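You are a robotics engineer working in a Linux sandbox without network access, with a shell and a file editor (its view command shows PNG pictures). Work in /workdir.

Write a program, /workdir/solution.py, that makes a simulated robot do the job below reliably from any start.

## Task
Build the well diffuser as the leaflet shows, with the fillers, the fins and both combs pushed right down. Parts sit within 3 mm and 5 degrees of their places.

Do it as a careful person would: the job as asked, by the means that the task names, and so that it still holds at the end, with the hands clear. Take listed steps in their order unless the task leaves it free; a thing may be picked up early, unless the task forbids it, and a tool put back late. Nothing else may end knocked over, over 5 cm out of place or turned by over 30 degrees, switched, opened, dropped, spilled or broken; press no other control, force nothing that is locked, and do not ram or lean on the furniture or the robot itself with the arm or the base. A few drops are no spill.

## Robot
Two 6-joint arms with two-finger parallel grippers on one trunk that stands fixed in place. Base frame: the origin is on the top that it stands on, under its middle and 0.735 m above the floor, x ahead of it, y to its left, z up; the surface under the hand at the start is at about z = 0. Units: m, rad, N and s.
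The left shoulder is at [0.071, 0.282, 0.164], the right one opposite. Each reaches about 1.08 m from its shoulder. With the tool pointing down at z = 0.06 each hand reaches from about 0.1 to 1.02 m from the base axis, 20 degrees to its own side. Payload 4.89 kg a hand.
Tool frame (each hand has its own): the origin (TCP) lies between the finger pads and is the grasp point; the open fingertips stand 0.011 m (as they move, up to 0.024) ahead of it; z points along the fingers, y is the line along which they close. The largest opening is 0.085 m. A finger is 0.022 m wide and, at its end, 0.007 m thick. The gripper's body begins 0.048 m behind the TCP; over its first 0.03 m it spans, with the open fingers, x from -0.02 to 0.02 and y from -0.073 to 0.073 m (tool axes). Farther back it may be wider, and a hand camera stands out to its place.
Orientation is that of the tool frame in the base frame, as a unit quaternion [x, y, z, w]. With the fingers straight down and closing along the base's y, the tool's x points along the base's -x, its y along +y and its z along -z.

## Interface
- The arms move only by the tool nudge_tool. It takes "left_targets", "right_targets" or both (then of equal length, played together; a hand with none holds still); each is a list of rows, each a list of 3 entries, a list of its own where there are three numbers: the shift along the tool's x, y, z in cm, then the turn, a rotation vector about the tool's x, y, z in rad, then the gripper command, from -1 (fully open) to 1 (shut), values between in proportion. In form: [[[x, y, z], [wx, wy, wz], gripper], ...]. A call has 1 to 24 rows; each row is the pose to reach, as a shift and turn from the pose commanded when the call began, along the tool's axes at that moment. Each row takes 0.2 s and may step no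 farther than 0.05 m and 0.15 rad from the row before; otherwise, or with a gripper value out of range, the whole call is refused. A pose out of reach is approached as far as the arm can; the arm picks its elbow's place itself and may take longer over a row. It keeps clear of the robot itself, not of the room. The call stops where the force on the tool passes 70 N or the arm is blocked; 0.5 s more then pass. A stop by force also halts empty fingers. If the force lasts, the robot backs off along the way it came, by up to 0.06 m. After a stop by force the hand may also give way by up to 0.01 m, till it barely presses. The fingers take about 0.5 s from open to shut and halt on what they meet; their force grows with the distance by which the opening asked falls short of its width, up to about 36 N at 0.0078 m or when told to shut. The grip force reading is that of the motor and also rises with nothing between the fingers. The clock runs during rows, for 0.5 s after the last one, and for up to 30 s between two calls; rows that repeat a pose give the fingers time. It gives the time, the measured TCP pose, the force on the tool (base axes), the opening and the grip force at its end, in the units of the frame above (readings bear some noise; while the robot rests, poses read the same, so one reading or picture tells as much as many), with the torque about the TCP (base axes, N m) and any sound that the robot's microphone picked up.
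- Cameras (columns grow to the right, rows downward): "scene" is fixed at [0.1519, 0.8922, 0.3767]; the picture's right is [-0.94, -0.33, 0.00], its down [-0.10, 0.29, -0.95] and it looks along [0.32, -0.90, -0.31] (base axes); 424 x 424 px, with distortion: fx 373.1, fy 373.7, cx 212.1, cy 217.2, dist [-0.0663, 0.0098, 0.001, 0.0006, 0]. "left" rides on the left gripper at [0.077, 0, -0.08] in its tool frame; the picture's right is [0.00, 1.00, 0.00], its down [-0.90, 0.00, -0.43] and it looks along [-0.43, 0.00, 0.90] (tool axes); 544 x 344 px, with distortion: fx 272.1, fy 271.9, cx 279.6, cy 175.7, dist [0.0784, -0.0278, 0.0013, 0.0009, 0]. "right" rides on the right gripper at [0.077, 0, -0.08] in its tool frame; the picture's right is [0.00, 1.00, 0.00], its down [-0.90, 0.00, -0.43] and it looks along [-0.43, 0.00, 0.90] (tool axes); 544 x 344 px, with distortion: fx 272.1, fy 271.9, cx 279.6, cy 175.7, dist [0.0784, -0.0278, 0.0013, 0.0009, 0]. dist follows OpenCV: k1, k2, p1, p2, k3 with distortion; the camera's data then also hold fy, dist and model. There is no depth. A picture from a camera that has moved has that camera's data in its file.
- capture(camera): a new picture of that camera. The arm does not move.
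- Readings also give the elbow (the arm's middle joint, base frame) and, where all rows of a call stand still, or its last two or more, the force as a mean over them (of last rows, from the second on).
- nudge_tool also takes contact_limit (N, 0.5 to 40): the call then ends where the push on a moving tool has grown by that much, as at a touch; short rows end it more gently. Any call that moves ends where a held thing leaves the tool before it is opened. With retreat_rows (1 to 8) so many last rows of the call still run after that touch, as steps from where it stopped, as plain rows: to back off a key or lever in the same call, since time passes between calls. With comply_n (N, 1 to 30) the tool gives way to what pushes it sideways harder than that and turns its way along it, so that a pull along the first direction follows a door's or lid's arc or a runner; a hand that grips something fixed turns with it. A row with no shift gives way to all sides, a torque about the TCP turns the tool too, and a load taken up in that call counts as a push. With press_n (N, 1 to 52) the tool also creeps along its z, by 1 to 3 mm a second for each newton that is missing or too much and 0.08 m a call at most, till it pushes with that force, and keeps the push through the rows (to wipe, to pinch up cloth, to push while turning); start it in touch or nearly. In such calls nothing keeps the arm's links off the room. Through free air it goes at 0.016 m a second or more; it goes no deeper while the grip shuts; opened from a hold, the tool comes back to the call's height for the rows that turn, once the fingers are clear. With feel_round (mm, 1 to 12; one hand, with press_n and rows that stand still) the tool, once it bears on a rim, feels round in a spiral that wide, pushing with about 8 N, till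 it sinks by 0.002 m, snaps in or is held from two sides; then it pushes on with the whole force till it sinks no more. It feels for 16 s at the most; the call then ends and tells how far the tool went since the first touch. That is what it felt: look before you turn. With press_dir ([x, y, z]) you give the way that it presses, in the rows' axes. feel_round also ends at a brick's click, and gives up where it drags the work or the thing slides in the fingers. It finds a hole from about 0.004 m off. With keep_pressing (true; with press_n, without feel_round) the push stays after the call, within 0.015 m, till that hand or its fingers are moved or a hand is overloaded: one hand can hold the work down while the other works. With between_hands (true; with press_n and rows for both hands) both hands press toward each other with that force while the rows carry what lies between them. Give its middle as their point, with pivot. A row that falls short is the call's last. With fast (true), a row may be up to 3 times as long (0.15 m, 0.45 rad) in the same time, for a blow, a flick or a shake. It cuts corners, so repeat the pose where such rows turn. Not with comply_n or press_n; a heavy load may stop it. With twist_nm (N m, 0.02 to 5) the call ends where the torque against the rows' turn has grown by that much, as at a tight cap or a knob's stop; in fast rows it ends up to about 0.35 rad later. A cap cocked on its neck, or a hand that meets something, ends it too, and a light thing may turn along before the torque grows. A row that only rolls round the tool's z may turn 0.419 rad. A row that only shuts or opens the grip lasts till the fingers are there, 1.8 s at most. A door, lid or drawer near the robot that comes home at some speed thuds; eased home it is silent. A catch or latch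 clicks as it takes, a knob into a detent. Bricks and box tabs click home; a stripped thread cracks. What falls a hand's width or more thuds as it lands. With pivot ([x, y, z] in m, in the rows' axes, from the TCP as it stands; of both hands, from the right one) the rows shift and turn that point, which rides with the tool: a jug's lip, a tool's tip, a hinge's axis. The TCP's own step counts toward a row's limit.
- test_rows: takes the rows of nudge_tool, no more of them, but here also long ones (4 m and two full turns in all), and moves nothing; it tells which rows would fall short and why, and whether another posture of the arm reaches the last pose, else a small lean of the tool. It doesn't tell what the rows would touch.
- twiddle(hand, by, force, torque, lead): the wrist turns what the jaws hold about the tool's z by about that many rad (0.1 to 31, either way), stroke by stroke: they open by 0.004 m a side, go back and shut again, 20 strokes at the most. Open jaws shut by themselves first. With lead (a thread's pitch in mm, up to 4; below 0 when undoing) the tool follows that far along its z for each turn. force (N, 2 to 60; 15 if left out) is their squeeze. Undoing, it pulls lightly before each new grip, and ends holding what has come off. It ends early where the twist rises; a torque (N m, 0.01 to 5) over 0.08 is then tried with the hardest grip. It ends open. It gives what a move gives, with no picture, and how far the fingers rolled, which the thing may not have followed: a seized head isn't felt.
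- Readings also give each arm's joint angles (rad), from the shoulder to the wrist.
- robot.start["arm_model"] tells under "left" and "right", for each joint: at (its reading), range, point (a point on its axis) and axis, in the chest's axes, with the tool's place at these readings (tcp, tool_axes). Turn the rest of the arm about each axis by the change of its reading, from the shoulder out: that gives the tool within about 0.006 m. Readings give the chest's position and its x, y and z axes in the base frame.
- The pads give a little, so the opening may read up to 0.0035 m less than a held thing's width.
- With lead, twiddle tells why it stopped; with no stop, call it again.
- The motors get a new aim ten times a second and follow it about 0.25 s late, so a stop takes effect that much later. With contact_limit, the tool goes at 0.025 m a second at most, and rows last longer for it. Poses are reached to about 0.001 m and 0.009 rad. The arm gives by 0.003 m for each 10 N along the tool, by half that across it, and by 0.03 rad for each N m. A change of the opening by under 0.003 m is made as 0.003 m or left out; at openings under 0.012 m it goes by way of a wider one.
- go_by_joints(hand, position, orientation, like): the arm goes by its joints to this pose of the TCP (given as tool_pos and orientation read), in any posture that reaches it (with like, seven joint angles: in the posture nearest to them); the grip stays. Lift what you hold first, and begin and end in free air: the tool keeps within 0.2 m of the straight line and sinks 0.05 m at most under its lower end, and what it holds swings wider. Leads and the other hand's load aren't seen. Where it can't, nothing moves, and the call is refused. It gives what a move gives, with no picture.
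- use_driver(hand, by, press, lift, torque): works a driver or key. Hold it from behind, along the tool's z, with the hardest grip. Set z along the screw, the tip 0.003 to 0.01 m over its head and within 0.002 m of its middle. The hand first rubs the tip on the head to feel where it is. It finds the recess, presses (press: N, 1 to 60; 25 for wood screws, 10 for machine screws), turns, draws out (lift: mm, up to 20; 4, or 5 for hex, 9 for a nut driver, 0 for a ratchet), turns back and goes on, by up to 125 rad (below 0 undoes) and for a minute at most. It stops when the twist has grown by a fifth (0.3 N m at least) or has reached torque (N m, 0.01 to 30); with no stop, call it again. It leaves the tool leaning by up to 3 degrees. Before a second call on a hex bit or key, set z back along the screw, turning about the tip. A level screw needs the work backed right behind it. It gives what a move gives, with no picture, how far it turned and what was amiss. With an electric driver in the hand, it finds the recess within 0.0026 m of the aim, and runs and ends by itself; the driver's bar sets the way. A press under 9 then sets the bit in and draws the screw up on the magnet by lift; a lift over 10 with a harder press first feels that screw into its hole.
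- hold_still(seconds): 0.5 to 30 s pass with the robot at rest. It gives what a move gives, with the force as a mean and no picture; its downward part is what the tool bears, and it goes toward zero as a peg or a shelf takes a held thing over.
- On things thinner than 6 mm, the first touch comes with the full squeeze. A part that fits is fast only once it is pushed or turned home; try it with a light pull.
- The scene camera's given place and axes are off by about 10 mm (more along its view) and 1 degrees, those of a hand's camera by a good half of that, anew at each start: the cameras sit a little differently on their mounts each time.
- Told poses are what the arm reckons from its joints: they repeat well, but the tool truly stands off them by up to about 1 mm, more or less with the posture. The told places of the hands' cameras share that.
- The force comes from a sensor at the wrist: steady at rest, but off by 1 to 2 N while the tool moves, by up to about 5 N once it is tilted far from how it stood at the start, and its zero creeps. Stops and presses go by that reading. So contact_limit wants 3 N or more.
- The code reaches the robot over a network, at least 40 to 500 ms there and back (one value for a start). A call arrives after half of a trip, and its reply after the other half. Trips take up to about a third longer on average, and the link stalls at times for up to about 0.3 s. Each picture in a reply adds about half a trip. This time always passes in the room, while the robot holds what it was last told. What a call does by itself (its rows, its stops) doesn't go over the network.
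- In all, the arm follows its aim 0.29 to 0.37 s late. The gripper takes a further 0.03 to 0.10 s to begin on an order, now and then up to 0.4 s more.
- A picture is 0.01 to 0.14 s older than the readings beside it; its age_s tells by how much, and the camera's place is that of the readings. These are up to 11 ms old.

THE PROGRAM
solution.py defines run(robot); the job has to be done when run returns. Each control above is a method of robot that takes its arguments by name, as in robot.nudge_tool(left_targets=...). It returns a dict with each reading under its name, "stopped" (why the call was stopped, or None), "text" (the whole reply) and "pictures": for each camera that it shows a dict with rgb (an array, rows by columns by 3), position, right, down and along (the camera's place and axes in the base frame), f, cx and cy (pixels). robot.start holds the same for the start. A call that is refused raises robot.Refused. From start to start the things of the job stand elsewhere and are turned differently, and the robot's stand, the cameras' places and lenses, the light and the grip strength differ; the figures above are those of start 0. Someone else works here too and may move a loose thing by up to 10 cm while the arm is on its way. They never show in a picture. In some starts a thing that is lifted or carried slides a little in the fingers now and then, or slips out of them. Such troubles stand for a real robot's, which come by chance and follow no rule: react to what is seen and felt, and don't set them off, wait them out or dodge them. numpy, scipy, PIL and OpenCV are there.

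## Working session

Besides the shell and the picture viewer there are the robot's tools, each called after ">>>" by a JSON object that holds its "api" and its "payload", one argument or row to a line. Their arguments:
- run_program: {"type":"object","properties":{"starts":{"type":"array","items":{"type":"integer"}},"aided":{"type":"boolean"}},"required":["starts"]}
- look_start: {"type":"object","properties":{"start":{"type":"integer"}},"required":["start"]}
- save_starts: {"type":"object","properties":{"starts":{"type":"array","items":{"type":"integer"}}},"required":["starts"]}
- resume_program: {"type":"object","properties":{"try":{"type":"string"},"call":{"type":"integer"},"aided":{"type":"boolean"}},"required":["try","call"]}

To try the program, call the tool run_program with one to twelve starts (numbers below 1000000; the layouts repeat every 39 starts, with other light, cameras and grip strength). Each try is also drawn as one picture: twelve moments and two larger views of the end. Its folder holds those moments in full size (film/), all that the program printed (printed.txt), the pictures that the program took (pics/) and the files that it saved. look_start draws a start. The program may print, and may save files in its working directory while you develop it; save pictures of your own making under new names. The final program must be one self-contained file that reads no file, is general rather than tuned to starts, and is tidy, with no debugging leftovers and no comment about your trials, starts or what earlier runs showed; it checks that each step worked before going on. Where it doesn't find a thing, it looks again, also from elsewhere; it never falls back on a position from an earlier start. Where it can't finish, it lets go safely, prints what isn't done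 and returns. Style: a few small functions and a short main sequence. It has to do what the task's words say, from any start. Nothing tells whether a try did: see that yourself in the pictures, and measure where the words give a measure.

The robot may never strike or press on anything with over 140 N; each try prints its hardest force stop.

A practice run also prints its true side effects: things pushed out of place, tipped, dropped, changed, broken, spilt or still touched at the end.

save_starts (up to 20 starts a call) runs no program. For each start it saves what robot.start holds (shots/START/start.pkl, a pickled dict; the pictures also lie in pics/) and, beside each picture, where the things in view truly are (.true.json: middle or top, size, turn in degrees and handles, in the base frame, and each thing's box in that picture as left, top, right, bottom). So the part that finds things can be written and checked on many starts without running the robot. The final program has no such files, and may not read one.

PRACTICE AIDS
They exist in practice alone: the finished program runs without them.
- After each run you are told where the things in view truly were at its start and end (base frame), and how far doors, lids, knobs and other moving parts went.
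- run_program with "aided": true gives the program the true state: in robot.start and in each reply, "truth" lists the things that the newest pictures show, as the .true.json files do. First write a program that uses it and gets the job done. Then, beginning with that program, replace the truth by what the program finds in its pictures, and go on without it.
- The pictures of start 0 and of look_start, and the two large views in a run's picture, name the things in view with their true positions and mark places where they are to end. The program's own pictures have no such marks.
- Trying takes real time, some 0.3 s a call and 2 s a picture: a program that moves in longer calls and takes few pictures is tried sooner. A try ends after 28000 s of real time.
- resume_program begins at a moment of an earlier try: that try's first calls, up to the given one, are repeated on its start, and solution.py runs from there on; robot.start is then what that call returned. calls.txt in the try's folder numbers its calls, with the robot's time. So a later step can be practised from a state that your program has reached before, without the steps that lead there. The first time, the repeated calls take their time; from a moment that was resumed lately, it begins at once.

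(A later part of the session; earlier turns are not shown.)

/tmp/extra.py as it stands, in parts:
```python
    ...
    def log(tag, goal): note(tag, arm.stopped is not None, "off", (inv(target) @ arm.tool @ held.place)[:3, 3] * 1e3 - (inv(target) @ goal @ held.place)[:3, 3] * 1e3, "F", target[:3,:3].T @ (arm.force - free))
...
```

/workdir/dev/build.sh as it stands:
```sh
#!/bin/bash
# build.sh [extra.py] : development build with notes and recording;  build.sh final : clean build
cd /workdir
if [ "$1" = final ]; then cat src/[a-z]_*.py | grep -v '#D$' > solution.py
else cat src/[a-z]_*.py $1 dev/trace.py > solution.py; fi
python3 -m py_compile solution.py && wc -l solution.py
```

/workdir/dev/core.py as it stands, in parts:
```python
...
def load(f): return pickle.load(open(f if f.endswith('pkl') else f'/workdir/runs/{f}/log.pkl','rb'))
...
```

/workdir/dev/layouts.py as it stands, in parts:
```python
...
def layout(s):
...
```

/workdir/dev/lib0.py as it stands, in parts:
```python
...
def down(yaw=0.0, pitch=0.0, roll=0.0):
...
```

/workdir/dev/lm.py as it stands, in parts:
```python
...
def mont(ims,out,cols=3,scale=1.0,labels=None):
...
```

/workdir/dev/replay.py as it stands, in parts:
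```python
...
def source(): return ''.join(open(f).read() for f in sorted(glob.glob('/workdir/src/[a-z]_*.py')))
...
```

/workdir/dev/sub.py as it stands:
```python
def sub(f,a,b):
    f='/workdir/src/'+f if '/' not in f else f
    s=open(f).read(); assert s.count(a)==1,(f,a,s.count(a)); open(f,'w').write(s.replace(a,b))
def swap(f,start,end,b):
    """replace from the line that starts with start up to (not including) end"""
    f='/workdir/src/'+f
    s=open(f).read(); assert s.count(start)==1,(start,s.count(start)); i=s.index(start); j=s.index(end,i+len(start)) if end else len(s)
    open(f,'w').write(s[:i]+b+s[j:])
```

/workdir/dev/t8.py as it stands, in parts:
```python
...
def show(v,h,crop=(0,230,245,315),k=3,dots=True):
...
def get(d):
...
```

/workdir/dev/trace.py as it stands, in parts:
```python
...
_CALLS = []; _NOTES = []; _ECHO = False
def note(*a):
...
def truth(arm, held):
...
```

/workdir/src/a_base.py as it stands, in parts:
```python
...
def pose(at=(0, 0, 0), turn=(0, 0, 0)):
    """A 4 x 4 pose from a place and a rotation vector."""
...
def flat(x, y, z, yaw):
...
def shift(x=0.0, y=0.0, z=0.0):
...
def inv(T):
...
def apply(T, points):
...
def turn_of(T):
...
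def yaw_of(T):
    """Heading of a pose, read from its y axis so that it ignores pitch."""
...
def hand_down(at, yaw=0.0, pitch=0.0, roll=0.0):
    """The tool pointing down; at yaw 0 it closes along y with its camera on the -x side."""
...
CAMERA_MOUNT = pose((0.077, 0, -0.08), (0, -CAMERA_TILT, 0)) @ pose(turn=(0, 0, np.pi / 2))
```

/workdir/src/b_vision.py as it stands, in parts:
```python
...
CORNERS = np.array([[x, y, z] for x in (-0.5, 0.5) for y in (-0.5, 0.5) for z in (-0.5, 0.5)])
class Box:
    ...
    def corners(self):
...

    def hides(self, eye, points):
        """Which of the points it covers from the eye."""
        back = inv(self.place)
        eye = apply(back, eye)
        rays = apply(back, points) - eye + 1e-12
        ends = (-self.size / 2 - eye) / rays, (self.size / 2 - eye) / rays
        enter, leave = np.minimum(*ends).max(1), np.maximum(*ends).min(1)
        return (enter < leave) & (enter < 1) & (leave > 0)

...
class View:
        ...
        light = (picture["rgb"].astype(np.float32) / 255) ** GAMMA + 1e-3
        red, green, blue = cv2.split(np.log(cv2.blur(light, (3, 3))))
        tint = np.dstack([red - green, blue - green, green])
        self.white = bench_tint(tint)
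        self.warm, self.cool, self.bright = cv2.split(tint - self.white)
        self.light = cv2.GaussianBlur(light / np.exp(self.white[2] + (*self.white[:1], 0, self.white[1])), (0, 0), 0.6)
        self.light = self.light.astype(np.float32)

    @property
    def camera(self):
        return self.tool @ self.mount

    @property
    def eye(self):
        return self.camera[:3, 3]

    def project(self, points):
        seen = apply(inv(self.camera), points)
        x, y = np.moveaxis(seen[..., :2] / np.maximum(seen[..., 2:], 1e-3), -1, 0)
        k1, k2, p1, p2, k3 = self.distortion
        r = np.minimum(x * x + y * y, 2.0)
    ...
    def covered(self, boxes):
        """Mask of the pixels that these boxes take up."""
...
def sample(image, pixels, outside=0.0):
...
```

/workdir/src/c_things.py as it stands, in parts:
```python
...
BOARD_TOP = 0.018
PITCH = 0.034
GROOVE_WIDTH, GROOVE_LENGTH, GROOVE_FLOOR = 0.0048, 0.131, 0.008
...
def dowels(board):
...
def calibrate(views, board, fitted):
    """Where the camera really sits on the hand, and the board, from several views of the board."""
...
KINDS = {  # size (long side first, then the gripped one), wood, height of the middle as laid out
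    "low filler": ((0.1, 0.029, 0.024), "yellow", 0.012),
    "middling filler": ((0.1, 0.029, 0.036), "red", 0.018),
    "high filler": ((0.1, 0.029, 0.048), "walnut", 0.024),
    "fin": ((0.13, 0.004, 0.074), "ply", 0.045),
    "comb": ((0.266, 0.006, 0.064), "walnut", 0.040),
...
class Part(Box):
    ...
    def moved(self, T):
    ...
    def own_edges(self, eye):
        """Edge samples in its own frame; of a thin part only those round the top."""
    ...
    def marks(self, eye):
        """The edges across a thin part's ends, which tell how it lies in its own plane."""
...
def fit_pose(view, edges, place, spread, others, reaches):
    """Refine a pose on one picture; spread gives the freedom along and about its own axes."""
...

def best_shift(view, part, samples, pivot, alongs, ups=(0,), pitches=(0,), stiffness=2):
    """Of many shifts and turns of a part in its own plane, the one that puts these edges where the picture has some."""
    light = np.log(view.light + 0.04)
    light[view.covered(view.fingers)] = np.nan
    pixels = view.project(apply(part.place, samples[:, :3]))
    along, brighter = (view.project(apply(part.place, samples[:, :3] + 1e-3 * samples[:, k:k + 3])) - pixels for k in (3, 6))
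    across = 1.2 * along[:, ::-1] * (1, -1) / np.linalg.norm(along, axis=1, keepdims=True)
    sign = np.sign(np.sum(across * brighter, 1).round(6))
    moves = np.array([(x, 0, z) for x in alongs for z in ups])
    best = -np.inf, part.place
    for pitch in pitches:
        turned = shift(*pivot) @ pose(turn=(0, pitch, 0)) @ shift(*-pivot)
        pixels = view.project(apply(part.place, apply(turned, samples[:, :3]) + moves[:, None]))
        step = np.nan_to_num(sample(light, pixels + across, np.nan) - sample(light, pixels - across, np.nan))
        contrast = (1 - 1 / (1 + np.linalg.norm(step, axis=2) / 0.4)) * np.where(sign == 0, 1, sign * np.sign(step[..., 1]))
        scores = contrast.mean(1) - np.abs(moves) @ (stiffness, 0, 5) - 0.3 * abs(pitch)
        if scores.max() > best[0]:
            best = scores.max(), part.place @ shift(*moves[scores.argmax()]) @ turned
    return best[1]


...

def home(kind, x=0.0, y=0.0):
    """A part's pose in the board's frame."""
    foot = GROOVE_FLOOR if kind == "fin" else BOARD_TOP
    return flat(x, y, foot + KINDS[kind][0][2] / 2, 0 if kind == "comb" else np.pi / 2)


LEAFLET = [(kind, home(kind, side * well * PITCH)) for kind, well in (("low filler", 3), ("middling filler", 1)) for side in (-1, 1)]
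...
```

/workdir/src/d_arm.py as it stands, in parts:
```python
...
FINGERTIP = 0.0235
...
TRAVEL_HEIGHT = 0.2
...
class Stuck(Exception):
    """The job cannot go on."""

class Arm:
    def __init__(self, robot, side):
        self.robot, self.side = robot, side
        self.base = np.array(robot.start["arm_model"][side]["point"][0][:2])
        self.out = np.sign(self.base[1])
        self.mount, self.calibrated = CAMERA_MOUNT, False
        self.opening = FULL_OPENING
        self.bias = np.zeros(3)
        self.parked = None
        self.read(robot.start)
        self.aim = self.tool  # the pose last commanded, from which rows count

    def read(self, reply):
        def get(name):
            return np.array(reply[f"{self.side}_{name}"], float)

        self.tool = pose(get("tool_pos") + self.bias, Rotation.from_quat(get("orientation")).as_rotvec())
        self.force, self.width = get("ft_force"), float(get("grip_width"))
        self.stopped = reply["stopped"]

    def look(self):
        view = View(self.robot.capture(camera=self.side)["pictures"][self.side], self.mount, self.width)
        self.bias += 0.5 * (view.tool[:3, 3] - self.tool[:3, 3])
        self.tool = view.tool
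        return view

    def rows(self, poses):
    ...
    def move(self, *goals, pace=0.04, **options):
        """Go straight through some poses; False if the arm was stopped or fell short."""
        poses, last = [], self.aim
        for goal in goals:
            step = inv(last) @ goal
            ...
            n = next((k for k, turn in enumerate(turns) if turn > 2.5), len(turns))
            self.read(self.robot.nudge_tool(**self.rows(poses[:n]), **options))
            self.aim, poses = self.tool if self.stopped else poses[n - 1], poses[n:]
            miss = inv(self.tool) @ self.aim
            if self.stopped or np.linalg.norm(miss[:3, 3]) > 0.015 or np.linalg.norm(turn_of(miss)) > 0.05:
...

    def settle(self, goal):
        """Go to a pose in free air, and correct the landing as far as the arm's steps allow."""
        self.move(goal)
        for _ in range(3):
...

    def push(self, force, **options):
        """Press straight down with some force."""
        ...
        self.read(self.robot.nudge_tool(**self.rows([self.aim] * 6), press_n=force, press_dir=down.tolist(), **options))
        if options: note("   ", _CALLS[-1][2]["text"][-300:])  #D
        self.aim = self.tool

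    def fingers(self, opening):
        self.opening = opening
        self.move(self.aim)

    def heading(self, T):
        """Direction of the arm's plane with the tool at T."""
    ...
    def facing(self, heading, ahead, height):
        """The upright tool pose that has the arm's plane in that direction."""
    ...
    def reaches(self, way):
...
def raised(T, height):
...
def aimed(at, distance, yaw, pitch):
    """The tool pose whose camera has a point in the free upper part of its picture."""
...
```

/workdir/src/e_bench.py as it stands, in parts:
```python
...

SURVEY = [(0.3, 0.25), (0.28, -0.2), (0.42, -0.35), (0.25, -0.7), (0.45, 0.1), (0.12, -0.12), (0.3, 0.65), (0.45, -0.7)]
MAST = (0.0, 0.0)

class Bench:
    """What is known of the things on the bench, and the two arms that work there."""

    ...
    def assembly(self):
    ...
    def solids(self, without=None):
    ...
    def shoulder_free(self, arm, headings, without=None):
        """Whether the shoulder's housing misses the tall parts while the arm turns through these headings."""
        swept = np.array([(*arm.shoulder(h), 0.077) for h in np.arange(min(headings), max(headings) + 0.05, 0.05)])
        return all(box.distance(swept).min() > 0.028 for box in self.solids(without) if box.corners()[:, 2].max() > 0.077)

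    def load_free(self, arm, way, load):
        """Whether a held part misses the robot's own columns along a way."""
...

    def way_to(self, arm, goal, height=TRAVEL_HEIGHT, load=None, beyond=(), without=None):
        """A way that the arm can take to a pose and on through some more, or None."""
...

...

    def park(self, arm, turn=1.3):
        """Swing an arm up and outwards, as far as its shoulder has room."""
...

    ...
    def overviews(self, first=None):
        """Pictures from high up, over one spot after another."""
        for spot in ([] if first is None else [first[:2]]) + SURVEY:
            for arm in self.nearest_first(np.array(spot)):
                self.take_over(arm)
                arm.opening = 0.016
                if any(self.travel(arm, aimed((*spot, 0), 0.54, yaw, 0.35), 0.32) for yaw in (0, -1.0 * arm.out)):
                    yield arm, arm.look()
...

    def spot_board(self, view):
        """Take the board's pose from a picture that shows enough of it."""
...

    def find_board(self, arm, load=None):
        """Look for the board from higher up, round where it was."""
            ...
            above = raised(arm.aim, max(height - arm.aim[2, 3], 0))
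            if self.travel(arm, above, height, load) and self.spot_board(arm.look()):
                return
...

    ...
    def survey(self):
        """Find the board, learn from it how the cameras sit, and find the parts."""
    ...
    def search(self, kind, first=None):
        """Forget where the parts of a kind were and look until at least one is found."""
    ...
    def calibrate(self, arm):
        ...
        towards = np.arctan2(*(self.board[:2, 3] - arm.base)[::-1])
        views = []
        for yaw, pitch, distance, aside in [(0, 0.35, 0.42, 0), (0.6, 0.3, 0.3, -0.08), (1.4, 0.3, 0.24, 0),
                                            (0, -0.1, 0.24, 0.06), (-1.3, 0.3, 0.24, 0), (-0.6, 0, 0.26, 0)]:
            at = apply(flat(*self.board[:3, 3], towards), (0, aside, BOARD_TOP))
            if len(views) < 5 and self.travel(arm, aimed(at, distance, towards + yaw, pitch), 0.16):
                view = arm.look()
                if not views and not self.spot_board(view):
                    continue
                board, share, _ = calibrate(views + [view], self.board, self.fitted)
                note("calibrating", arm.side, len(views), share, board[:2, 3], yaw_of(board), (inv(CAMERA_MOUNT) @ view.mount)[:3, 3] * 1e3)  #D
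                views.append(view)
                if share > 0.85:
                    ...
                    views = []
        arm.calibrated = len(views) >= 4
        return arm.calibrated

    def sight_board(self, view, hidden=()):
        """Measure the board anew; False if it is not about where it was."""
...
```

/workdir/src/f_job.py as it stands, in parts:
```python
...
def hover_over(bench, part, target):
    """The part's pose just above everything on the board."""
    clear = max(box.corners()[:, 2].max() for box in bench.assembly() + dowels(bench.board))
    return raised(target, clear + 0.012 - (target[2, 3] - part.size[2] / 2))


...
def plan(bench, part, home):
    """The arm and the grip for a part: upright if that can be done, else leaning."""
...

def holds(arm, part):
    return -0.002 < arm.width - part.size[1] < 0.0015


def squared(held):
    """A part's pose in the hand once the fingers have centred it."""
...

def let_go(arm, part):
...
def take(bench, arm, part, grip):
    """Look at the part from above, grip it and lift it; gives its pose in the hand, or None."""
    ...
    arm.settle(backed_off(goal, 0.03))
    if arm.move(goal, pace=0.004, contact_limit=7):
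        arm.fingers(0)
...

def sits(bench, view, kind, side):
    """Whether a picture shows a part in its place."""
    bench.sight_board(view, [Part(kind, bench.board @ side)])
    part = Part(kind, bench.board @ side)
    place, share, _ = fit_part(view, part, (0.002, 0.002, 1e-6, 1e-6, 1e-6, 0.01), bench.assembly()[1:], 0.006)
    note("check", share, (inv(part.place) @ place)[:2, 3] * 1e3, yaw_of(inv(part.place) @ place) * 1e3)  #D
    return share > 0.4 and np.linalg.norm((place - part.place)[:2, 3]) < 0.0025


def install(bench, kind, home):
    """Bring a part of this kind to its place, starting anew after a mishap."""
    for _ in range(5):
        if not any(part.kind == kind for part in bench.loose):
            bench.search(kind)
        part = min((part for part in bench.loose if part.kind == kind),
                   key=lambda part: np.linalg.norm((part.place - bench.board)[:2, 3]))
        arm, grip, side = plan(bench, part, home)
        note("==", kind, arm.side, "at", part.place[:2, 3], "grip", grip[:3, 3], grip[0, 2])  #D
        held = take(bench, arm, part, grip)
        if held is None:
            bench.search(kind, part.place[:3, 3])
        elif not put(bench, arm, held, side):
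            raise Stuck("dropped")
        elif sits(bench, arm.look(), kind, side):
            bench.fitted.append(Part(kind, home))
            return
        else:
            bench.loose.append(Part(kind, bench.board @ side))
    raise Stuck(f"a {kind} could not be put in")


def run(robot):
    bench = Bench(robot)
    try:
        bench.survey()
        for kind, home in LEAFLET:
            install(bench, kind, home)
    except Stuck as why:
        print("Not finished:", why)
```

```bash
cd /workdir/dev; cat lm.py; python3 - <<'E'
import pickle,numpy as np,cv2
from lm import mont
ims=[]
c=0.007
xs=np.arange(1.15,-0.25,-c); ys=np.arange(1.1,-1.1,-c)
G=np.dstack([*np.meshgrid(xs,ys,indexing='ij'),np.zeros((len(xs),len(ys)))])
for s in range(39):
    st=pickle.load(open(f'/workdir/shots/{s}/start.pkl','rb'))
    out=np.zeros((*G.shape[:2],3),np.uint8)
    for cam in ('scene','left','right'):
        p=st['pictures'][cam]; R=np.array([p['right'],p['down'],p['along']]); q=(G-p['position'])@R.T
        x,y=q[...,0]/q[...,2],q[...,1]/q[...,2]; r=x*x+y*y; k=p['dist']; g=1+k[0]*r+k[1]*r*r
        u,v=(x*g*p['f']+p['cx']).astype(np.float32),(y*g*p['fy']+p['cy']).astype(np.float32)
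        h,w=p['rgb'].shape[:2]; ok=(q[...,2]>0)&(r<1.6)&(u>0)&(v>0)&(u<w-1)&(v<(h-1 if cam=='scene' else 200))
        out[ok]=cv2.remap(p['rgb'],u,v,cv2.INTER_LINEAR)[ok]
    for x in (0,0.6,0.8): out[int((1.15-x)/c),::4]=(255,0,0)
    for y in (-0.7,0,0.7): out[::4,int((1.1-y)/c)]=(255,0,0)
    ims.append(out)
mont(ims[:20],'m.png',5,1,list(range(20)))
mont(ims[20:],'m2.png',5,1,list(range(20,39)))
E
```

```text
import sys,pickle,cv2,numpy as np
def mont(ims,out,cols=3,scale=1.0,labels=None):
    ims=[cv2.resize(i,None,fx=scale,fy=scale,interpolation=cv2.INTER_CUBIC if scale>1 else cv2.INTER_AREA) for i in ims]
    h=max(i.shape[0] for i in ims); w=max(i.shape[1] for i in ims)
    M=np.zeros(((len(ims)+cols-1)//cols*h,cols*w,3),np.uint8)
    for k,i in enumerate(ims):
        r,c=divmod(k,cols); M[r*h:r*h+i.shape[0],c*w:c*w+i.shape[1]]=i
        cv2.putText(M,str(labels[k] if labels else k),(c*w+3,r*h+14),0,0.5,(255,0,0),1)
    cv2.imwrite(out,M[...,::-1])
if __name__=='__main__':
    L=pickle.load(open(sys.argv[1],'rb')); sel=sys.argv[4]
    idx=[int(x) for x in sel.split(',')] if sel[0].isdigit() else [i for i,e in enumerate(L) if sel in e['tag']]
    mont([L[i]['pic']['rgb'] for i in idx],'/workdir/dev/m.png',int(sys.argv[2]),float(sys.argv[3]),[f"{i} {L[i]['tag']}" for i in idx])
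```

View /workdir/dev/m.png

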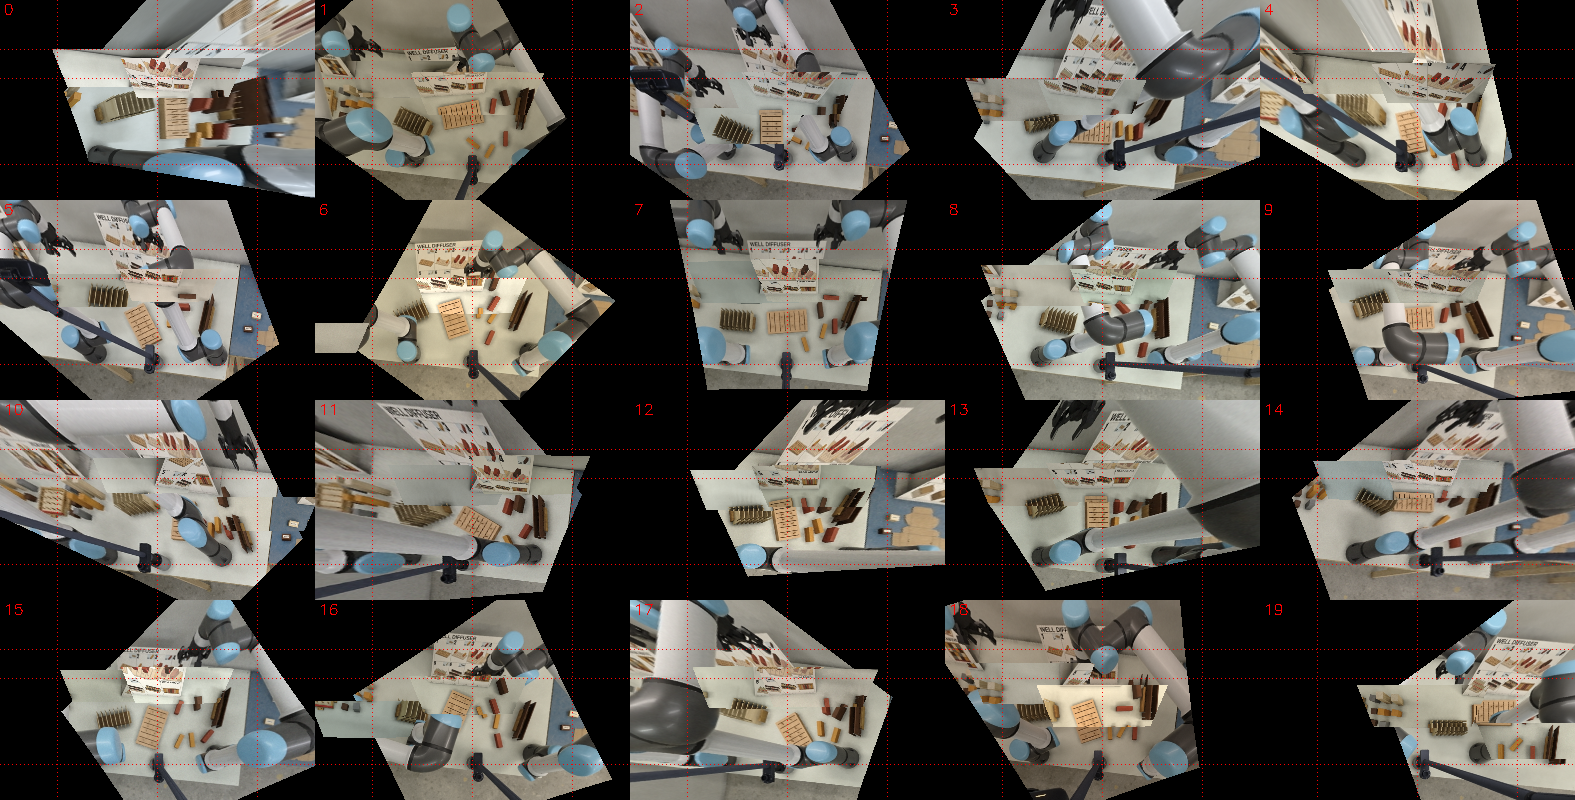

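```bash
cd /workdir/dev; python3 - <<'E'
from layouts import *
from replay import source
N={}; exec(source(),N)
for s in range(39):
    print(s,[(t['name'][:12],t['centre'][:2]) for t in layout(s) if t['centre'][0]>0.47 and any(w in t['name'] for w in ('plywood fin','walnut comb','well filler'))][:3], end='; ')
print()
for sp in N['SURVEY']:
    for yaw in (0,-1,1):
        T=N['aimed']((*sp,0),0.54,yaw,0.35); print(sp,yaw,T[:3,3].round(2),N['apply'](T,(0,0,-0.242)).round(2),end=' | ')
    print()
print(set(t['name'] for s in range(39) for t in layout(s)))
E
```

```text
0 []; 1 []; 2 []; 3 []; 4 []; 5 [('high well fi', [0.482, -0.199]), ('plywood fin', [0.482, 0.462]), ('plywood fin', [0.478, 0.434])]; 6 [('high well fi', [0.57, -0.135])]; 7 [('middling wel', [0.475, -0.303])]; 8 []; 9 []; 10 []; 11 []; 12 []; 13 []; 14 [('plywood fin', [0.473, 0.404])]; 15 []; 16 [('high well fi', [0.543, -0.202])]; 17 []; 18 [('high well fi', [0.5, -0.214])]; 19 []; 20 []; 21 [('plywood fin', [0.474, 0.401])]; 22 []; 23 []; 24 []; 25 []; 26 []; 27 []; 28 [('plywood fin', [0.473, 0.515])]; 29 []; 30 []; 31 [('high well fi', [0.521, -0.198])]; 32 [('middling wel', [0.479, -0.158]), ('high well fi', [0.508, -0.241])]; 33 [('high well fi', [0.488, -0.189])]; 34 []; 35 []; 36 []; 37 [('middling wel', [0.475, -0.22])]; 38 []; 
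(0.3, 0.25) 0 [0.37 0.25 0.44] [0.45 0.25 0.67] | (0.3, 0.25) -1 [0.34 0.19 0.44] [0.38 0.12 0.67] | (0.3, 0.25) 1 [0.34 0.31 0.44] [0.38 0.38 0.67] | 
(0.28, -0.2) 0 [ 0.35 -0.2   0.44] [ 0.43 -0.2   0.67] | (0.28, -0.2) -1 [ 0.32 -0.26  0.44] [ 0.36 -0.33  0.67] | (0.28, -0.2) 1 [ 0.32 -0.14  0.44] [ 0.36 -0.07  0.67] | 
(0.42, -0.35) 0 [ 0.49 -0.35  0.44] [ 0.57 -0.35  0.67] | (0.42, -0.35) -1 [ 0.46 -0.41  0.44] [ 0.5  -0.48  0.67] | (0.42, -0.35) 1 [ 0.46 -0.29  0.44] [ 0.5  -0.22  0.67] | 
(0.25, -0.7) 0 [ 0.32 -0.7   0.44] [ 0.4  -0.7   0.67] | (0.25, -0.7) -1 [ 0.29 -0.76  0.44] [ 0.33 -0.83  0.67] | (0.25, -0.7) 1 [ 0.29 -0.64  0.44] [ 0.33 -0.57  0.67] | 
(0.45, 0.1) 0 [0.52 0.1  0.44] [0.6  0.1  0.67] | (0.45, 0.1) -1 [0.49 0.04 0.44] [ 0.53 -0.03  0.67] | (0.45, 0.1) 1 [0.49 0.16 0.44] [0.53 0.23 0.67] | 
(0.12, -0.12) 0 [ 0.19 -0.12  0.44] [ 0.27 -0.12  0.67] | (0.12, -0.12) -1 [ 0.16 -0.18  0.44] [ 0.2  -0.25  0.67] | (0.12, -0.12) 1 [ 0.16 -0.06  0.44] [0.2  0.01 0.67] | 
(0.3, 0.65) 0 [0.37 0.65 0.44] [0.45 0.65 0.67] | (0.3, 0.65) -1 [0.34 0.59 0.44] [0.38 0.52 0.67] | (0.3, 0.65) 1 [0.34 0.71 0.44] [0.38 0.78 0.67] | 
(0.45, -0.7) 0 [ 0.52 -0.7   0.44] [ 0.6  -0.7   0.67] | (0.45, -0.7) -1 [ 0.49 -0.76  0.44] [ 0.53 -0.83  0.67] | (0.45, -0.7) 1 [ 0.49 -0.64  0.44] [ 0.53 -0.57  0.67] | 
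{'walnut comb', 'high well filler', 'plywood fin', 'leaflet', 'grooved backboard', 'slotted fin holder', 'middling well filler', 'low well filler'}
```

```bash
cd /workdir/dev; cat > t10.py <<'E'
from t8 import *
g=N
for d in D:
    v,h=get(d)
    if d['kind'] not in('fin','comb') or d['truth']['tilt']>0: continue
    t=g['apply'](g['inv'](v.tool@h.place),d['truth']['centre']); h.place=h.place@g['shift'](t[0],0,t[2])
    out=[]
    for dx in (-0.002,0,0.002):
        part=g['Part'](h.kind,v.tool@h.place@g['shift'](dx),True)
        pl=g['best_shift'](v,part,part.marks(g['apply'](g['inv'](part.place),v.eye)),np.zeros(3),np.arange(-0.006,0.006,0.0002),stiffness=20)
        a=g['apply'](g['inv'](v.tool@h.place),pl[:3,3])[0]*1e3
        pl,share,loose=g['fit_pose'](v,part.own_edges,pl,(0.001,0.0003,1e-6,1e-6,1e-6,1e-6),[],(2,2,2))
        out+=[a,g['apply'](g['inv'](v.tool@h.place),pl[:3,3])[0]*1e3]
    print(d['run'][-1],d['call'],d['kind'],np.round(out,1),'%.2f'%share,'prior err',(-t*1e3).round(1))
E
python3 t10.py
```

```text
0 197 fin [0.4 0.5 0.4 0.5 0.6 0.5] 0.57 prior err [ 0.4 -0.   0.2]
0 220 fin [1.2 1.3 1.2 1.3 1.2 1.3] 0.57 prior err [ 1.6  0.1 -0.3]
0 245 fin [0.2 0.5 0.2 0.5 0.2 0.5] 0.63 prior err [ 0.5  0.7 -0.6]
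0 270 fin [0.8 0.5 0.8 0.5 0.8 0.5] 0.70 prior err [ 1.1  1.  -0.5]
0 294 fin [0.6 0.3 0.6 0.3 0.6 0.3] 0.76 prior err [0.2 0.8 0.3]
4 247 fin [0.2 0.1 0.2 0.1 0.2 0.1] 0.79 prior err [ 0.3 -0.2 -0.1]
4 273 fin [-0.2 -0.2 -0.  -0.2 -0.  -0.2] 0.81 prior err [-0.1 -0.  -0.1]
4 282 fin [-1. -1. -1. -1. -1. -1.] 0.86 prior err [-2.3 -0.2 -3.9]
4 309 fin [-0.2 -0.3 -0.2 -0.3 -0.2 -0.3] 0.82 prior err [-0.2  0.4 -0.6]
4 319 fin [-0.6 -0.6 -0.6 -0.6 -0.6 -0.6] 0.81 prior err [-1.7  0.5 -3.4]
4 379 fin [-0.8 -0.7 -0.8 -0.7 -0.8 -0.7] 0.92 prior err [-0.3  0.5  0.2]
4 404 fin [-0.6 -0.5 -0.4 -0.5 -0.4 -0.5] 0.85 prior err [-0.3  0.1 -0.1]
4 430 fin [-0.2 -0.1 -0.2 -0.1 -0.2 -0.1] 0.89 prior err [-0.3  0.5 -0.1]
4 455 fin [-1.  -0.8 -1.  -0.8 -1.  -0.8] 0.80 prior err [-0.8  0.2  0.4]
4 483 comb [-0.2 -0.2 -0.2 -0.2 -0.2 -0.2] 0.79 prior err [ 1.9 -0.2  0.2]
9 190 fin [-0.6 -0.4 -0.4 -0.4 -0.4 -0.4] 0.69 prior err [-0.2 -0.2 -0.3]
9 238 fin [0.6 0.5 0.6 0.5 0.6 0.5] 0.77 prior err [ 0.4 -0.1  0.2]
9 263 fin [0.2 0.  0.2 0.  0.2 0. ] 0.70 prior err [ 0.  -0.3 -0.7]
9 327 fin [0.2 0.4 0.2 0.4 0.2 0.4] 0.69 prior err [-0.5 -0.6  2.5]
9 354 fin [0.  0.1 0.  0.1 0.  0.1] 0.75 prior err [ 0.8 -0.5 -0.4]
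9 379 fin [0.8 0.7 0.8 0.7 0.8 0.7] 0.82 prior err [ 0.8 -0.5 -0.4]
9 409 comb [2.8 3.1 2.8 3.1 2.8 3.1] 0.72 prior err [ 2.9 -0.4  0.7]
9 416 comb [0.4 0.3 0.4 0.3 0.4 0.3] 0.58 prior err [ 7.8 -0.2  3.2]
9 453 comb [-4.2 -4.1  5.4  6.   6.6  6.9] 0.77 prior err [ 8.7 -0.9  1.2]
9 463 comb [-6.4 -6.5  5.4  5.2  5.4  5.2] 0.79 prior err [ 9.6 -1.   1.1]
9 473 comb [2.6 2.4 2.6 2.4 2.6 2.4] 0.79 prior err [ 8.4 -1.1  1.7]
```

```bash
cd /workdir/dev; cat > t11.py <<'E'
from t8 import *
g=N; ims=[];L=[]
for d in D:
    v,h=get(d)
    if d['kind']!='comb' or d['truth']['tilt']>0: continue
    t=g['apply'](g['inv'](v.tool@h.place),d['truth']['centre']); h.place=h.place@g['shift'](t[0],0,t[2])
    v.rgb=(255*(v.rgb/255.)**0.6).astype(np.uint8)
    im=show(v,h,(20,130),5,False); p=g['Part'](h.kind,v.tool@h.place,True); c=int(v.project(g['apply'](v.tool,[0.05,0,0.01]))[0])
    for u in v.project(g['apply'](p.place,p.marks(g['apply'](g['inv'](p.place),v.eye))[:,:3])): cv2.circle(im,tuple(np.round((u-(c-28,20)+0.5)*5-0.5).astype(int)),1,(0,255,255),-1)
    ims.append(im);L.append(d['call'])
mont(ims,'m.png',6,1,L)
E
python3 t11.py
```

```text
(no output)
```

View /workdir/dev/m.png

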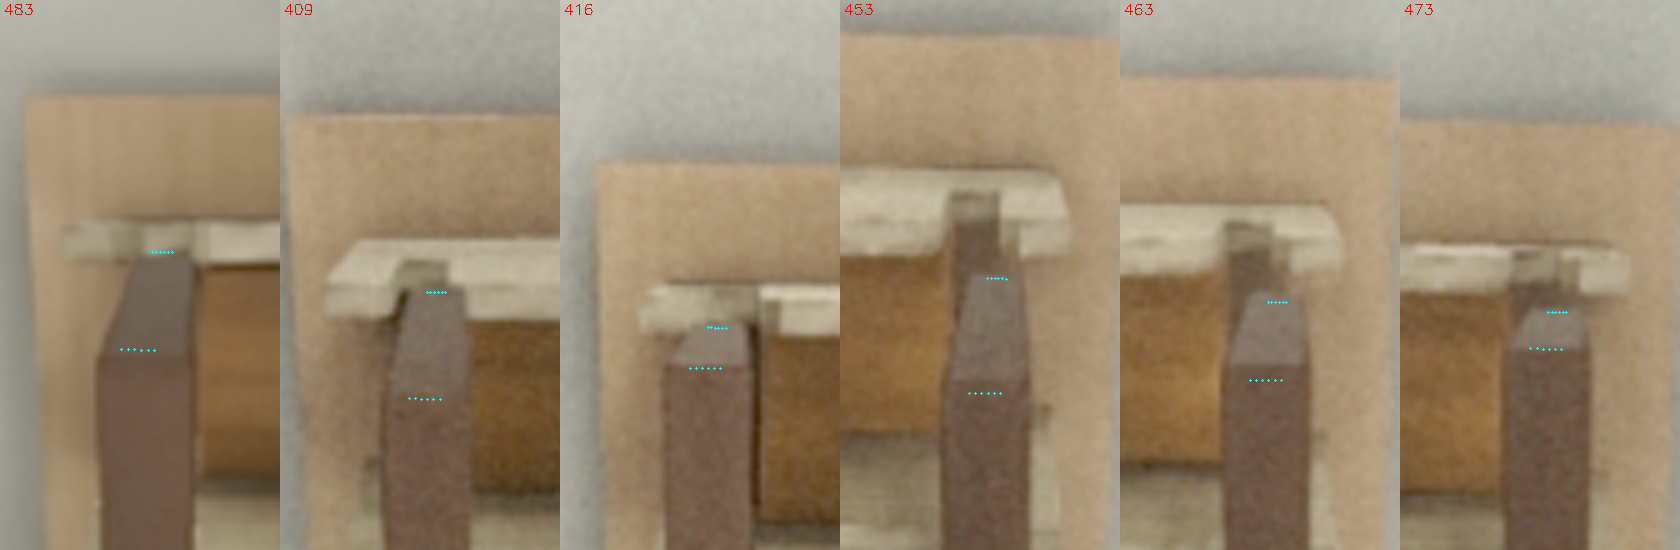

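```bash
cd /workdir/dev; cp -r ../src /tmp/src_before_level; python3 - <<'E'
from sub import *
# ---- things
swap('c_things.py','def best_shift(','def home(','''def best_shift(view, part, samples, alongs, ups=(0,), pitches=(0,), stiffness=2):
    """Of many shifts and turns of a part in its own plane, the one that puts these edges where the picture has some."""
    light = np.log(view.light + 0.04)
    light[view.covered(view.fingers)] = np.nan
    pixels = view.project(apply(part.place, samples[:, :3]))
    along, brighter = (view.project(apply(part.place, samples[:, :3] + 1e-3 * samples[:, k:k + 3])) - pixels for k in (3, 6))
    across = 1.2 * along[:, ::-1] * (1, -1) / np.linalg.norm(along, axis=1, keepdims=True)
    sign = np.sign(np.sum(across * brighter, 1).round(6))
    moves = np.array([(x, 0, z) for x in alongs for z in ups])
    best = -np.inf, part.place
    for pitch in pitches:
        turned = pose(turn=(0, pitch, 0))
        pixels = view.project(apply(part.place, apply(turned, samples[:, :3]) + moves[:, None]))
        step = np.nan_to_num(sample(light, pixels + across, np.nan) - sample(light, pixels - across, np.nan))
        contrast = (1 - 1 / (1 + np.linalg.norm(step, axis=2) / 0.4)) * np.where(sign == 0, 1, sign * np.sign(step[..., 1]))
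        scores = contrast.mean(1) - np.abs(moves) @ (stiffness, 0, 5) - 0.3 * abs(pitch)
        if scores.max() > best[0]:
            best = scores.max(), part.place @ shift(*moves[scores.argmax()]) @ turned
    return best[1]


def fit_part(view, part, spread, others, slide=0.012, stiffness=2):
    """Refine an upright part's pose on one picture."""
    place = part.place
    if part.thin:
        marks = part.marks(apply(inv(place), view.eye))
        place = best_shift(view, part, marks, np.arange(-slide, slide, 0.0002), stiffness=stiffness)
    return fit_pose(view, part.own_edges, place, spread, others, (3, 2, 2) if part.thin else (6, 4, 2, 2))


def fit_held(view, held):
    """The pose in the hand of a part that may have slid; a thin one shows only how it lies lengthwise."""
    part = Part(held.kind, view.tool @ held.place, True)
    if part.thin:
        place, share, _ = fit_part(view, part, (0.001, 0.0003, 1e-6, 1e-6, 1e-6, 1e-6), [], 0.006, 20)
    else:
        place = best_shift(view, part, part.own_edges(apply(inv(part.place), view.eye)), np.arange(-0.008, 0.008, 0.0006),
                           np.arange(-0.009, 0.003, 0.0006), np.arange(-0.15, 0.151, 0.01))
        place, share, _ = fit_pose(view, part.own_edges, place, (0.002, 0.0002, 0.002, 1e-6, 0.02, 1e-6), [], (2, 2, 2))
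    note("held", share, "change", (inv(part.place) @ place)[:3, 3] * 1e3, turn_of(inv(part.place) @ place)[1] * 1e3)  #D
    return Part(held.kind, inv(view.tool) @ place)


''')
sub('b_vision.py','''    def hides(self''','''    @property
    def height(self):
        return self.corners()[:, 2].max()

    def hides(self''')
# ---- arm
sub('d_arm.py','''class Arm:''','''class Dropped(Exception):
    """A part has left the fingers."""


class Arm:''')
sub('d_arm.py','''        self.parked = None
        self.read(robot.start)''','''        self.parked = None
        self.holding = None  # the opening on the part in the hand
        self.read(robot.start)''')
sub('d_arm.py','''        self.stopped = reply["stopped"]
''','''        self.stopped = reply["stopped"]
        if self.stopped:
            self.aim = self.tool
        if self.holding and (self.width < self.holding - 0.002 or "left the tool" in (self.stopped or "")):
            self.holding = None
            raise Dropped
''')
sub('d_arm.py','''            self.read(self.robot.nudge_tool(**self.rows(poses[:n]), **options))
            self.aim, poses = self.tool if self.stopped else poses[n - 1], poses[n:]
''','''            rows, self.aim, poses = self.rows(poses[:n]), poses[n - 1], poses[n:]
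            self.read(self.robot.nudge_tool(**rows, **options))
''')
sub('d_arm.py','''        if options: note("   ", _CALLS[-1][2]["text"][-300:])  #D
''','')
sub('d_arm.py','''        self.opening = opening
        self.move(self.aim)
''','''        self.opening, self.holding = opening, None
        self.move(self.aim)

    def grip(self, width):
        """Shut the fingers; whether they hold something of that width."""
        self.fingers(0)
        note("gripped", self.width)  #D
        if -0.002 < self.width - width < 0.0015:
            self.holding = self.width
        return self.holding is not None
''')
# ---- bench
sub('e_bench.py','SURVEY = [(0.3, 0.25), (0.28, -0.2), (0.42, -0.35), (0.25, -0.7), (0.45, 0.1), (0.12, -0.12), (0.3, 0.65), (0.45, -0.7)]',
 'SURVEY = [(0.3, 0.25), (0.28, -0.2), (0.4, -0.35), (0.25, -0.7), (0.4, 0.05), (0.12, -0.12), (0.3, 0.6)]')
sub('e_bench.py','''        for spot in ([] if first is None else [first[:2]]) + SURVEY:
''','''        for x, y in ([] if first is None else [first[:2]]) + SURVEY:
            spot = min(x, 0.41 - 0.12 * abs(y)), y
''')
sub('e_bench.py','if box.corners()[:, 2].max() > 0.077)','if box.height > 0.077)')
swap('e_bench.py','    def way_to(','    def park(','''    def clearing(self, way, load):
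        """The height of the hand at which a held part just clears the things along a way."""
        spots = np.vstack([np.linspace(A[:3, 3], B[:3, 3], 4) for A, B in zip(way, way[1:])]) * (1, 1, 0)
        reach = np.linalg.norm(load.corners(), axis=1).max()
        top = max([box.height for box in self.solids() if box.distance(spots).min() < reach + 0.04], default=0)
        hang = max(T[2, 3] - load.moved(T).corners()[:, 2].min() for T in way)
        return top + hang + 0.02 + 0.12 * load.size[0]

    def way_to(self, arm, goal, height=TRAVEL_HEIGHT, load=None, beyond=(), without=None):
        """A way that the arm can take to a pose and on through some more, or None."""
        def route(height, by_hub):
            hub = arm.facing(-0.3 * arm.out, 0.4, height + 0.05)
            return arm.route(hub, height) + arm.route(goal, height, hub) if by_hub else arm.route(goal, height)

        if not all(short_of_wall(T) for T in (goal, *beyond)):
            return None
        for by_hub in (False, True):
            way = route(height, by_hub)
            if load is not None:
                way = route(self.clearing(way, load), by_hub)
            whole = [*way, *beyond]
            if not self.shoulder_free(arm, [arm.heading(T) for T in whole], without):
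                return None
            if (load is None or self.load_free(arm, whole, load)) and arm.reaches(whole):
                return way
        return None

    def travel(self, arm, goal, height=TRAVEL_HEIGHT, load=None):
        way = self.way_to(arm, goal, height, load)
        return way is not None and arm.move(*way)

''')
sub('e_bench.py','''class Bench:''','''def short_of_wall(T):
    """Whether the hand and the wrist stay in front of the wall behind the bench."""
    return all(x < 0.63 - 0.12 * abs(y) for x, y, _ in apply(T, [(0, 0, 0), (0, 0, -0.242)]))


class Bench:''')
sub('e_bench.py','''    def spot_board(self''','''    def views_round(self, arm, at):
        """Pictures of a spot from several sides."""
        arm.opening = 0.016
        towards = np.arctan2(*(at[:2] - arm.base)[::-1])
        for yaw, pitch, distance, aside in [(0, 0.35, 0.42, 0), (0.6, 0.3, 0.3, -0.08), (1.4, 0.3, 0.24, 0),
                                            (0, -0.1, 0.24, 0.06), (-1.3, 0.3, 0.24, 0), (-0.6, 0, 0.26, 0)]:
            if self.travel(arm, aimed(apply(flat(*at, towards), (0, aside, 0)), distance, towards + yaw, pitch), 0.16):
                yield arm.look()

    def spot_board(self''')
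swap('e_bench.py','''        arm.opening = 0.016
        towards = np.arctan2(*(self.board''','        arm.calibrated = len','''        views = []
        for view in self.views_round(arm, apply(self.board, (0, 0, BOARD_TOP))):
            if views or self.spot_board(view):
                board, share, _ = calibrate(views + [view], self.board, self.fitted)
                note("calibrating", arm.side, len(views), share, board[:2, 3], yaw_of(board), (inv(CAMERA_MOUNT) @ view.mount)[:3, 3] * 1e3)  #D
                views = views + [view] if share > 0.85 else []
                if views:
                    self.board, arm.mount = board, view.mount
            if len(views) == 5:
                break
''')
sub('e_bench.py','''            if self.travel(arm, above, height, load) and self.spot_board(arm.look()):''','''            if arm.move(above) and self.spot_board(arm.look()):''')
sub('e_bench.py','def find_board(self, arm, load=None):','def find_board(self, arm):')
# ---- job
sub('f_job.py','''    clear = max(box.corners()[:, 2].max() for box in bench.assembly() + dowels(bench.board))
    return raised(target, clear + 0.012 - (target[2, 3] - part.size[2] / 2))''','''    clear = max(box.height for box in bench.assembly() + dowels(bench.board))
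    return raised(target, clear + 0.11 * part.size[0] - (target[2, 3] - part.size[2] / 2))''')
swap('f_job.py','def holds(','def squared(','')
swap('f_job.py','''    if arm.move(goal, pace=0.004, contact_limit=7):''','def sits(','''    if not arm.move(goal, pace=0.004, contact_limit=7) or not arm.grip(part.size[1]):
        let_go(arm, part)
        return None
    held = squared(part.moved(inv(arm.tool)))
    bench.loose.remove(part)
    arm.move(raised(arm.aim, 0.025), pace=0.012)
    return held


# ---------------------------------------------------------------- putting it in

def carry(bench, arm, held, spot):
    """Bring a part over a spot on the board; gives the picture that shows it is there."""
    for _ in range(4):
        board = bench.board
        hover = hover_over(bench, held, board @ spot) @ inv(held.place) @ shift(-0.008 * (not held.thin))
        if np.linalg.norm((arm.tool - hover)[:2, 3]) < 0.04 and np.linalg.norm(turn_of(inv(arm.tool) @ hover)) < 0.1:
            arm.move(raised(arm.aim, hover[2, 3] - arm.aim[2, 3]), hover, pace=0.01)
        elif not bench.travel(arm, hover, load=held):
            raise Stuck(f"the {held.kind} cannot be carried to the board")
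        view = arm.look()
        if not bench.sight_board(view, [held.moved(view.tool)]):
            bench.find_board(arm)
        elif np.abs(apply(board @ spot, CORNERS * held.size) - apply(bench.board @ spot, CORNERS * held.size)).max() < 0.003:
            truth(arm, held)  #D
            return view
    raise Stuck("the board does not stay in sight")


def filler_beside(bench, side):
    """Which way from a fin's place its neighbouring filler lies, and the height of that filler's top."""
    filler = min((part for part in bench.fitted if not part.thin), key=lambda part: abs(part.place[0, 3] - side[0, 3]))
    return np.sign(apply(inv(side), filler.place[:3, 3])[1]), filler.height


def resting_place(bench, held, side):
    """A flat spot near a thin part's place: a filler's top for a fin, the board's margin for a comb."""
    if held.kind == "fin":
        way, top = filler_beside(bench, side)
        return side @ shift(0, 0.01 * way, top - GROOVE_FLOOR)
    end = np.sign(apply(inv(held.place), CAMERA_MOUNT[:3, 3])[0])
    return side @ shift(end * PITCH, -0.0195 * np.sign(inv(side)[1, 3]))


def gauge(bench, arm, held, side):
    """Carry a part to the board and learn how it sits in the hand by now.

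    A thin part is first pressed on a flat spot, which sets it straight and tells how low it hangs."""
    if not held.thin:
        return fit_held(carry(bench, arm, held, side), held)
    spot = resting_place(bench, held, side)
    carry(bench, arm, held, spot)
    goal = bench.board @ spot @ inv(held.place)
    arm.move(raised(goal, arm.aim[2, 3] - goal[2, 3]), raised(goal, -0.003), pace=0.004, contact_limit=6)
    arm.push(12)
    note("  rested", (arm.tool - goal)[:3, 3] * 1e3, turn_of(inv(goal) @ arm.tool) * 1e3, arm.force)  #D
    if abs((arm.tool - goal)[2, 3]) > 0.012:
        return None
    view = arm.look()
    held = squared(Part(held.kind, inv(view.tool) @ bench.board @ spot))
    bench.sight_board(view, [held.moved(view.tool)])
    truth(arm, held)  #D
    return fit_held(view, held)


def feed_fin(bench, arm, held, side):
    """Lower a fin past its filler, one corner first; slide that corner to the groove's end and level the fin."""
    def at(along, aside, height, tilt=0.04):
        corner = shift(held.size[0] / 2, 0, -held.size[2] / 2)
        return bench.board @ side @ shift(along, aside, height - GROOVE_FLOOR) @ corner @ pose(turn=(0, tilt, 0)) @ inv(held.place @ corner)

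    way, top = filler_beside(bench, side)
    away = -0.002 * way
    sway = [at(-0.003, 0.0012 * (-1) ** k, BOARD_TOP - 0.001 * k) for k in range(4)]
    arm.settle(at(-0.003, away, top + 0.004), [raised(arm.aim, 0.006)])
    return (arm.move(at(-0.003, away, top - 0.009), at(-0.003, 0, top - 0.009), at(-0.003, 0, 0.019), pace=0.003, contact_limit=10)
            and arm.move(*sway, at(-0.003, 0, 0.015), pace=0.0009, contact_limit=12)
            and arm.move(at(0.0015, 0, 0.015), at(0.0015, 0, 0.015, 0), at(0.001, 0, 0.012, 0), pace=0.0012, contact_limit=12))


def insert(bench, arm, held, side):
    """Lower a held part into its place and push it home; False if it stays too high."""
    goal = bench.board @ side @ inv(held.place)
    if held.kind == "fin":
        fed = feed_fin(bench, arm, held, side)
        note("  fed", fed, "left %.1f" % ((arm.tool - goal)[2, 3] * 1e3))  #D
        if not fed:
            return False
    elif held.kind == "comb":
        arm.settle(raised(goal, 0.069), [raised(arm.aim, 0.072)])
    else:
        arm.settle(raised(goal, 0.019))
    arm.move(goal, pace=0.002, contact_limit=7)
    note("  lowered", arm.stopped is not None, "off", (arm.tool - goal)[:3, 3] * 1e3, arm.force)  #D
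    if (arm.tool - goal)[2, 3] > 0.004 and held.kind != "fin":
        arm.push(10, feel_round=4)
        note("  felt", arm.stopped, "off", (arm.tool - goal)[:3, 3] * 1e3, arm.force)  #D
    if (arm.tool - goal)[2, 3] < 0.004:
        arm.push(11)
        note("  pushed", arm.stopped, "off", (arm.tool - goal)[:3, 3] * 1e3, arm.force)  #D
    return (arm.tool - goal)[2, 3] < 0.0025


def put(bench, arm, held, side):
    """Carry a part to its place, push it home and let go."""
    for _ in range(4):
        gauged = gauge(bench, arm, held, side)
        held = gauged or held
        if gauged and insert(bench, arm, held, side):
            return let_go(arm, held)
    raise Stuck(f"a {held.kind} does not go in")


''')
sub('d_arm.py','''    def settle(self, goal):
        """Go to a pose in free air, and correct the landing as far as the arm's steps allow."""
        self.move(goal)''','''    def settle(self, goal, via=()):
        """Go to a pose in free air, and correct the landing as far as the arm's steps allow."""
        self.move(*via, goal, pace=0.01)''')
swap('f_job.py','def sits(',None,'''def sits(bench, view, kind, side):
    """Whether a picture shows a part in its place."""
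    bench.sight_board(view, [Part(kind, bench.board @ side)])
    part = Part(kind, bench.board @ side)
    place, share, _ = fit_part(view, part, (0.002, 0.002, 1e-6, 1e-6, 1e-6, 0.01), bench.assembly()[1:], 0.003)
    note("check", share, (inv(part.place) @ place)[:2, 3] * 1e3, yaw_of(inv(part.place) @ place) * 1e3)  #D
    return share > 0.4 and abs((inv(part.place) @ place)[1, 3]) < 0.0025


def press_comb(bench, arm, side):
    """Press on both ends of a comb with the fingertips; whether it is right down."""
    arm.opening, heights = 0, []
    for x in (-3 * PITCH, 3 * PITCH):
        tip = apply(bench.board @ side, (x, 0, KINDS["comb"][0][2] / 2))
        goal = hand_down(tip + (0, 0, FINGERTIP), yaw_of(arm.aim))
        if bench.travel(arm, raised(goal, 0.015), 0.13):
            arm.move(goal, pace=0.003, contact_limit=8)
            arm.push(15)
            heights.append((arm.tool - goal)[2, 3])
            arm.move(raised(arm.aim, 0.02))
    note("comb ends", np.array(heights) * 1e3)  #D
    return all(height < 0.0025 for height in heights)


def install(bench, kind, home):
    """Bring a part of this kind to its place, starting anew after a mishap."""
    for _ in range(5):
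        if not any(part.kind == kind for part in bench.loose):
            bench.search(kind)
        parts = [part for part in bench.loose if part.kind == kind]
        part = min((parts[0], parts[-1]), key=lambda part: np.linalg.norm((part.place - bench.board)[:2, 3]))
        arm, grip, side = plan(bench, part, home)
        note("==", kind, arm.side, "at", part.place[:2, 3], "grip", grip[:3, 3], grip[0, 2])  #D
        try:
            held = take(bench, arm, part, grip)
            if held is None:
                bench.search(kind, part.place[:3, 3])
                continue
            put(bench, arm, held, side)
            if sits(bench, arm.look(), kind, side) and (kind != "comb" or press_comb(bench, arm, side)):
                bench.fitted.append(Part(kind, home))
                return
        except Dropped:
            note("DROPPED", kind, arm.tool[:3, 3])  #D
        at = arm.tool[:3, 3] * (1, 1, 0) + (0, 0, 0.03)
        list(bench.views_round(arm, at))
        raise Stuck("dropped or not seen")
    raise Stuck(f"a {kind} could not be put in")


def run(robot):
    bench = Bench(robot)
    try:
        bench.survey()
        for kind, home in LEAFLET:
            install(bench, kind, home)
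        for arm in bench.arms:
            bench.park(arm)
    except Stuck as why:
        print("Not finished:", why)
''')
E
./build.sh
```

```text
1218 solution.py
```

```bash
cd /workdir/dev; python3 - <<'E'
from sub import *
sub('f_job.py','[:2, 3]) < 0.04 and','[:2, 3]) < 0.05 and')
E
./build.sh
```

```text
1218 solution.py
```

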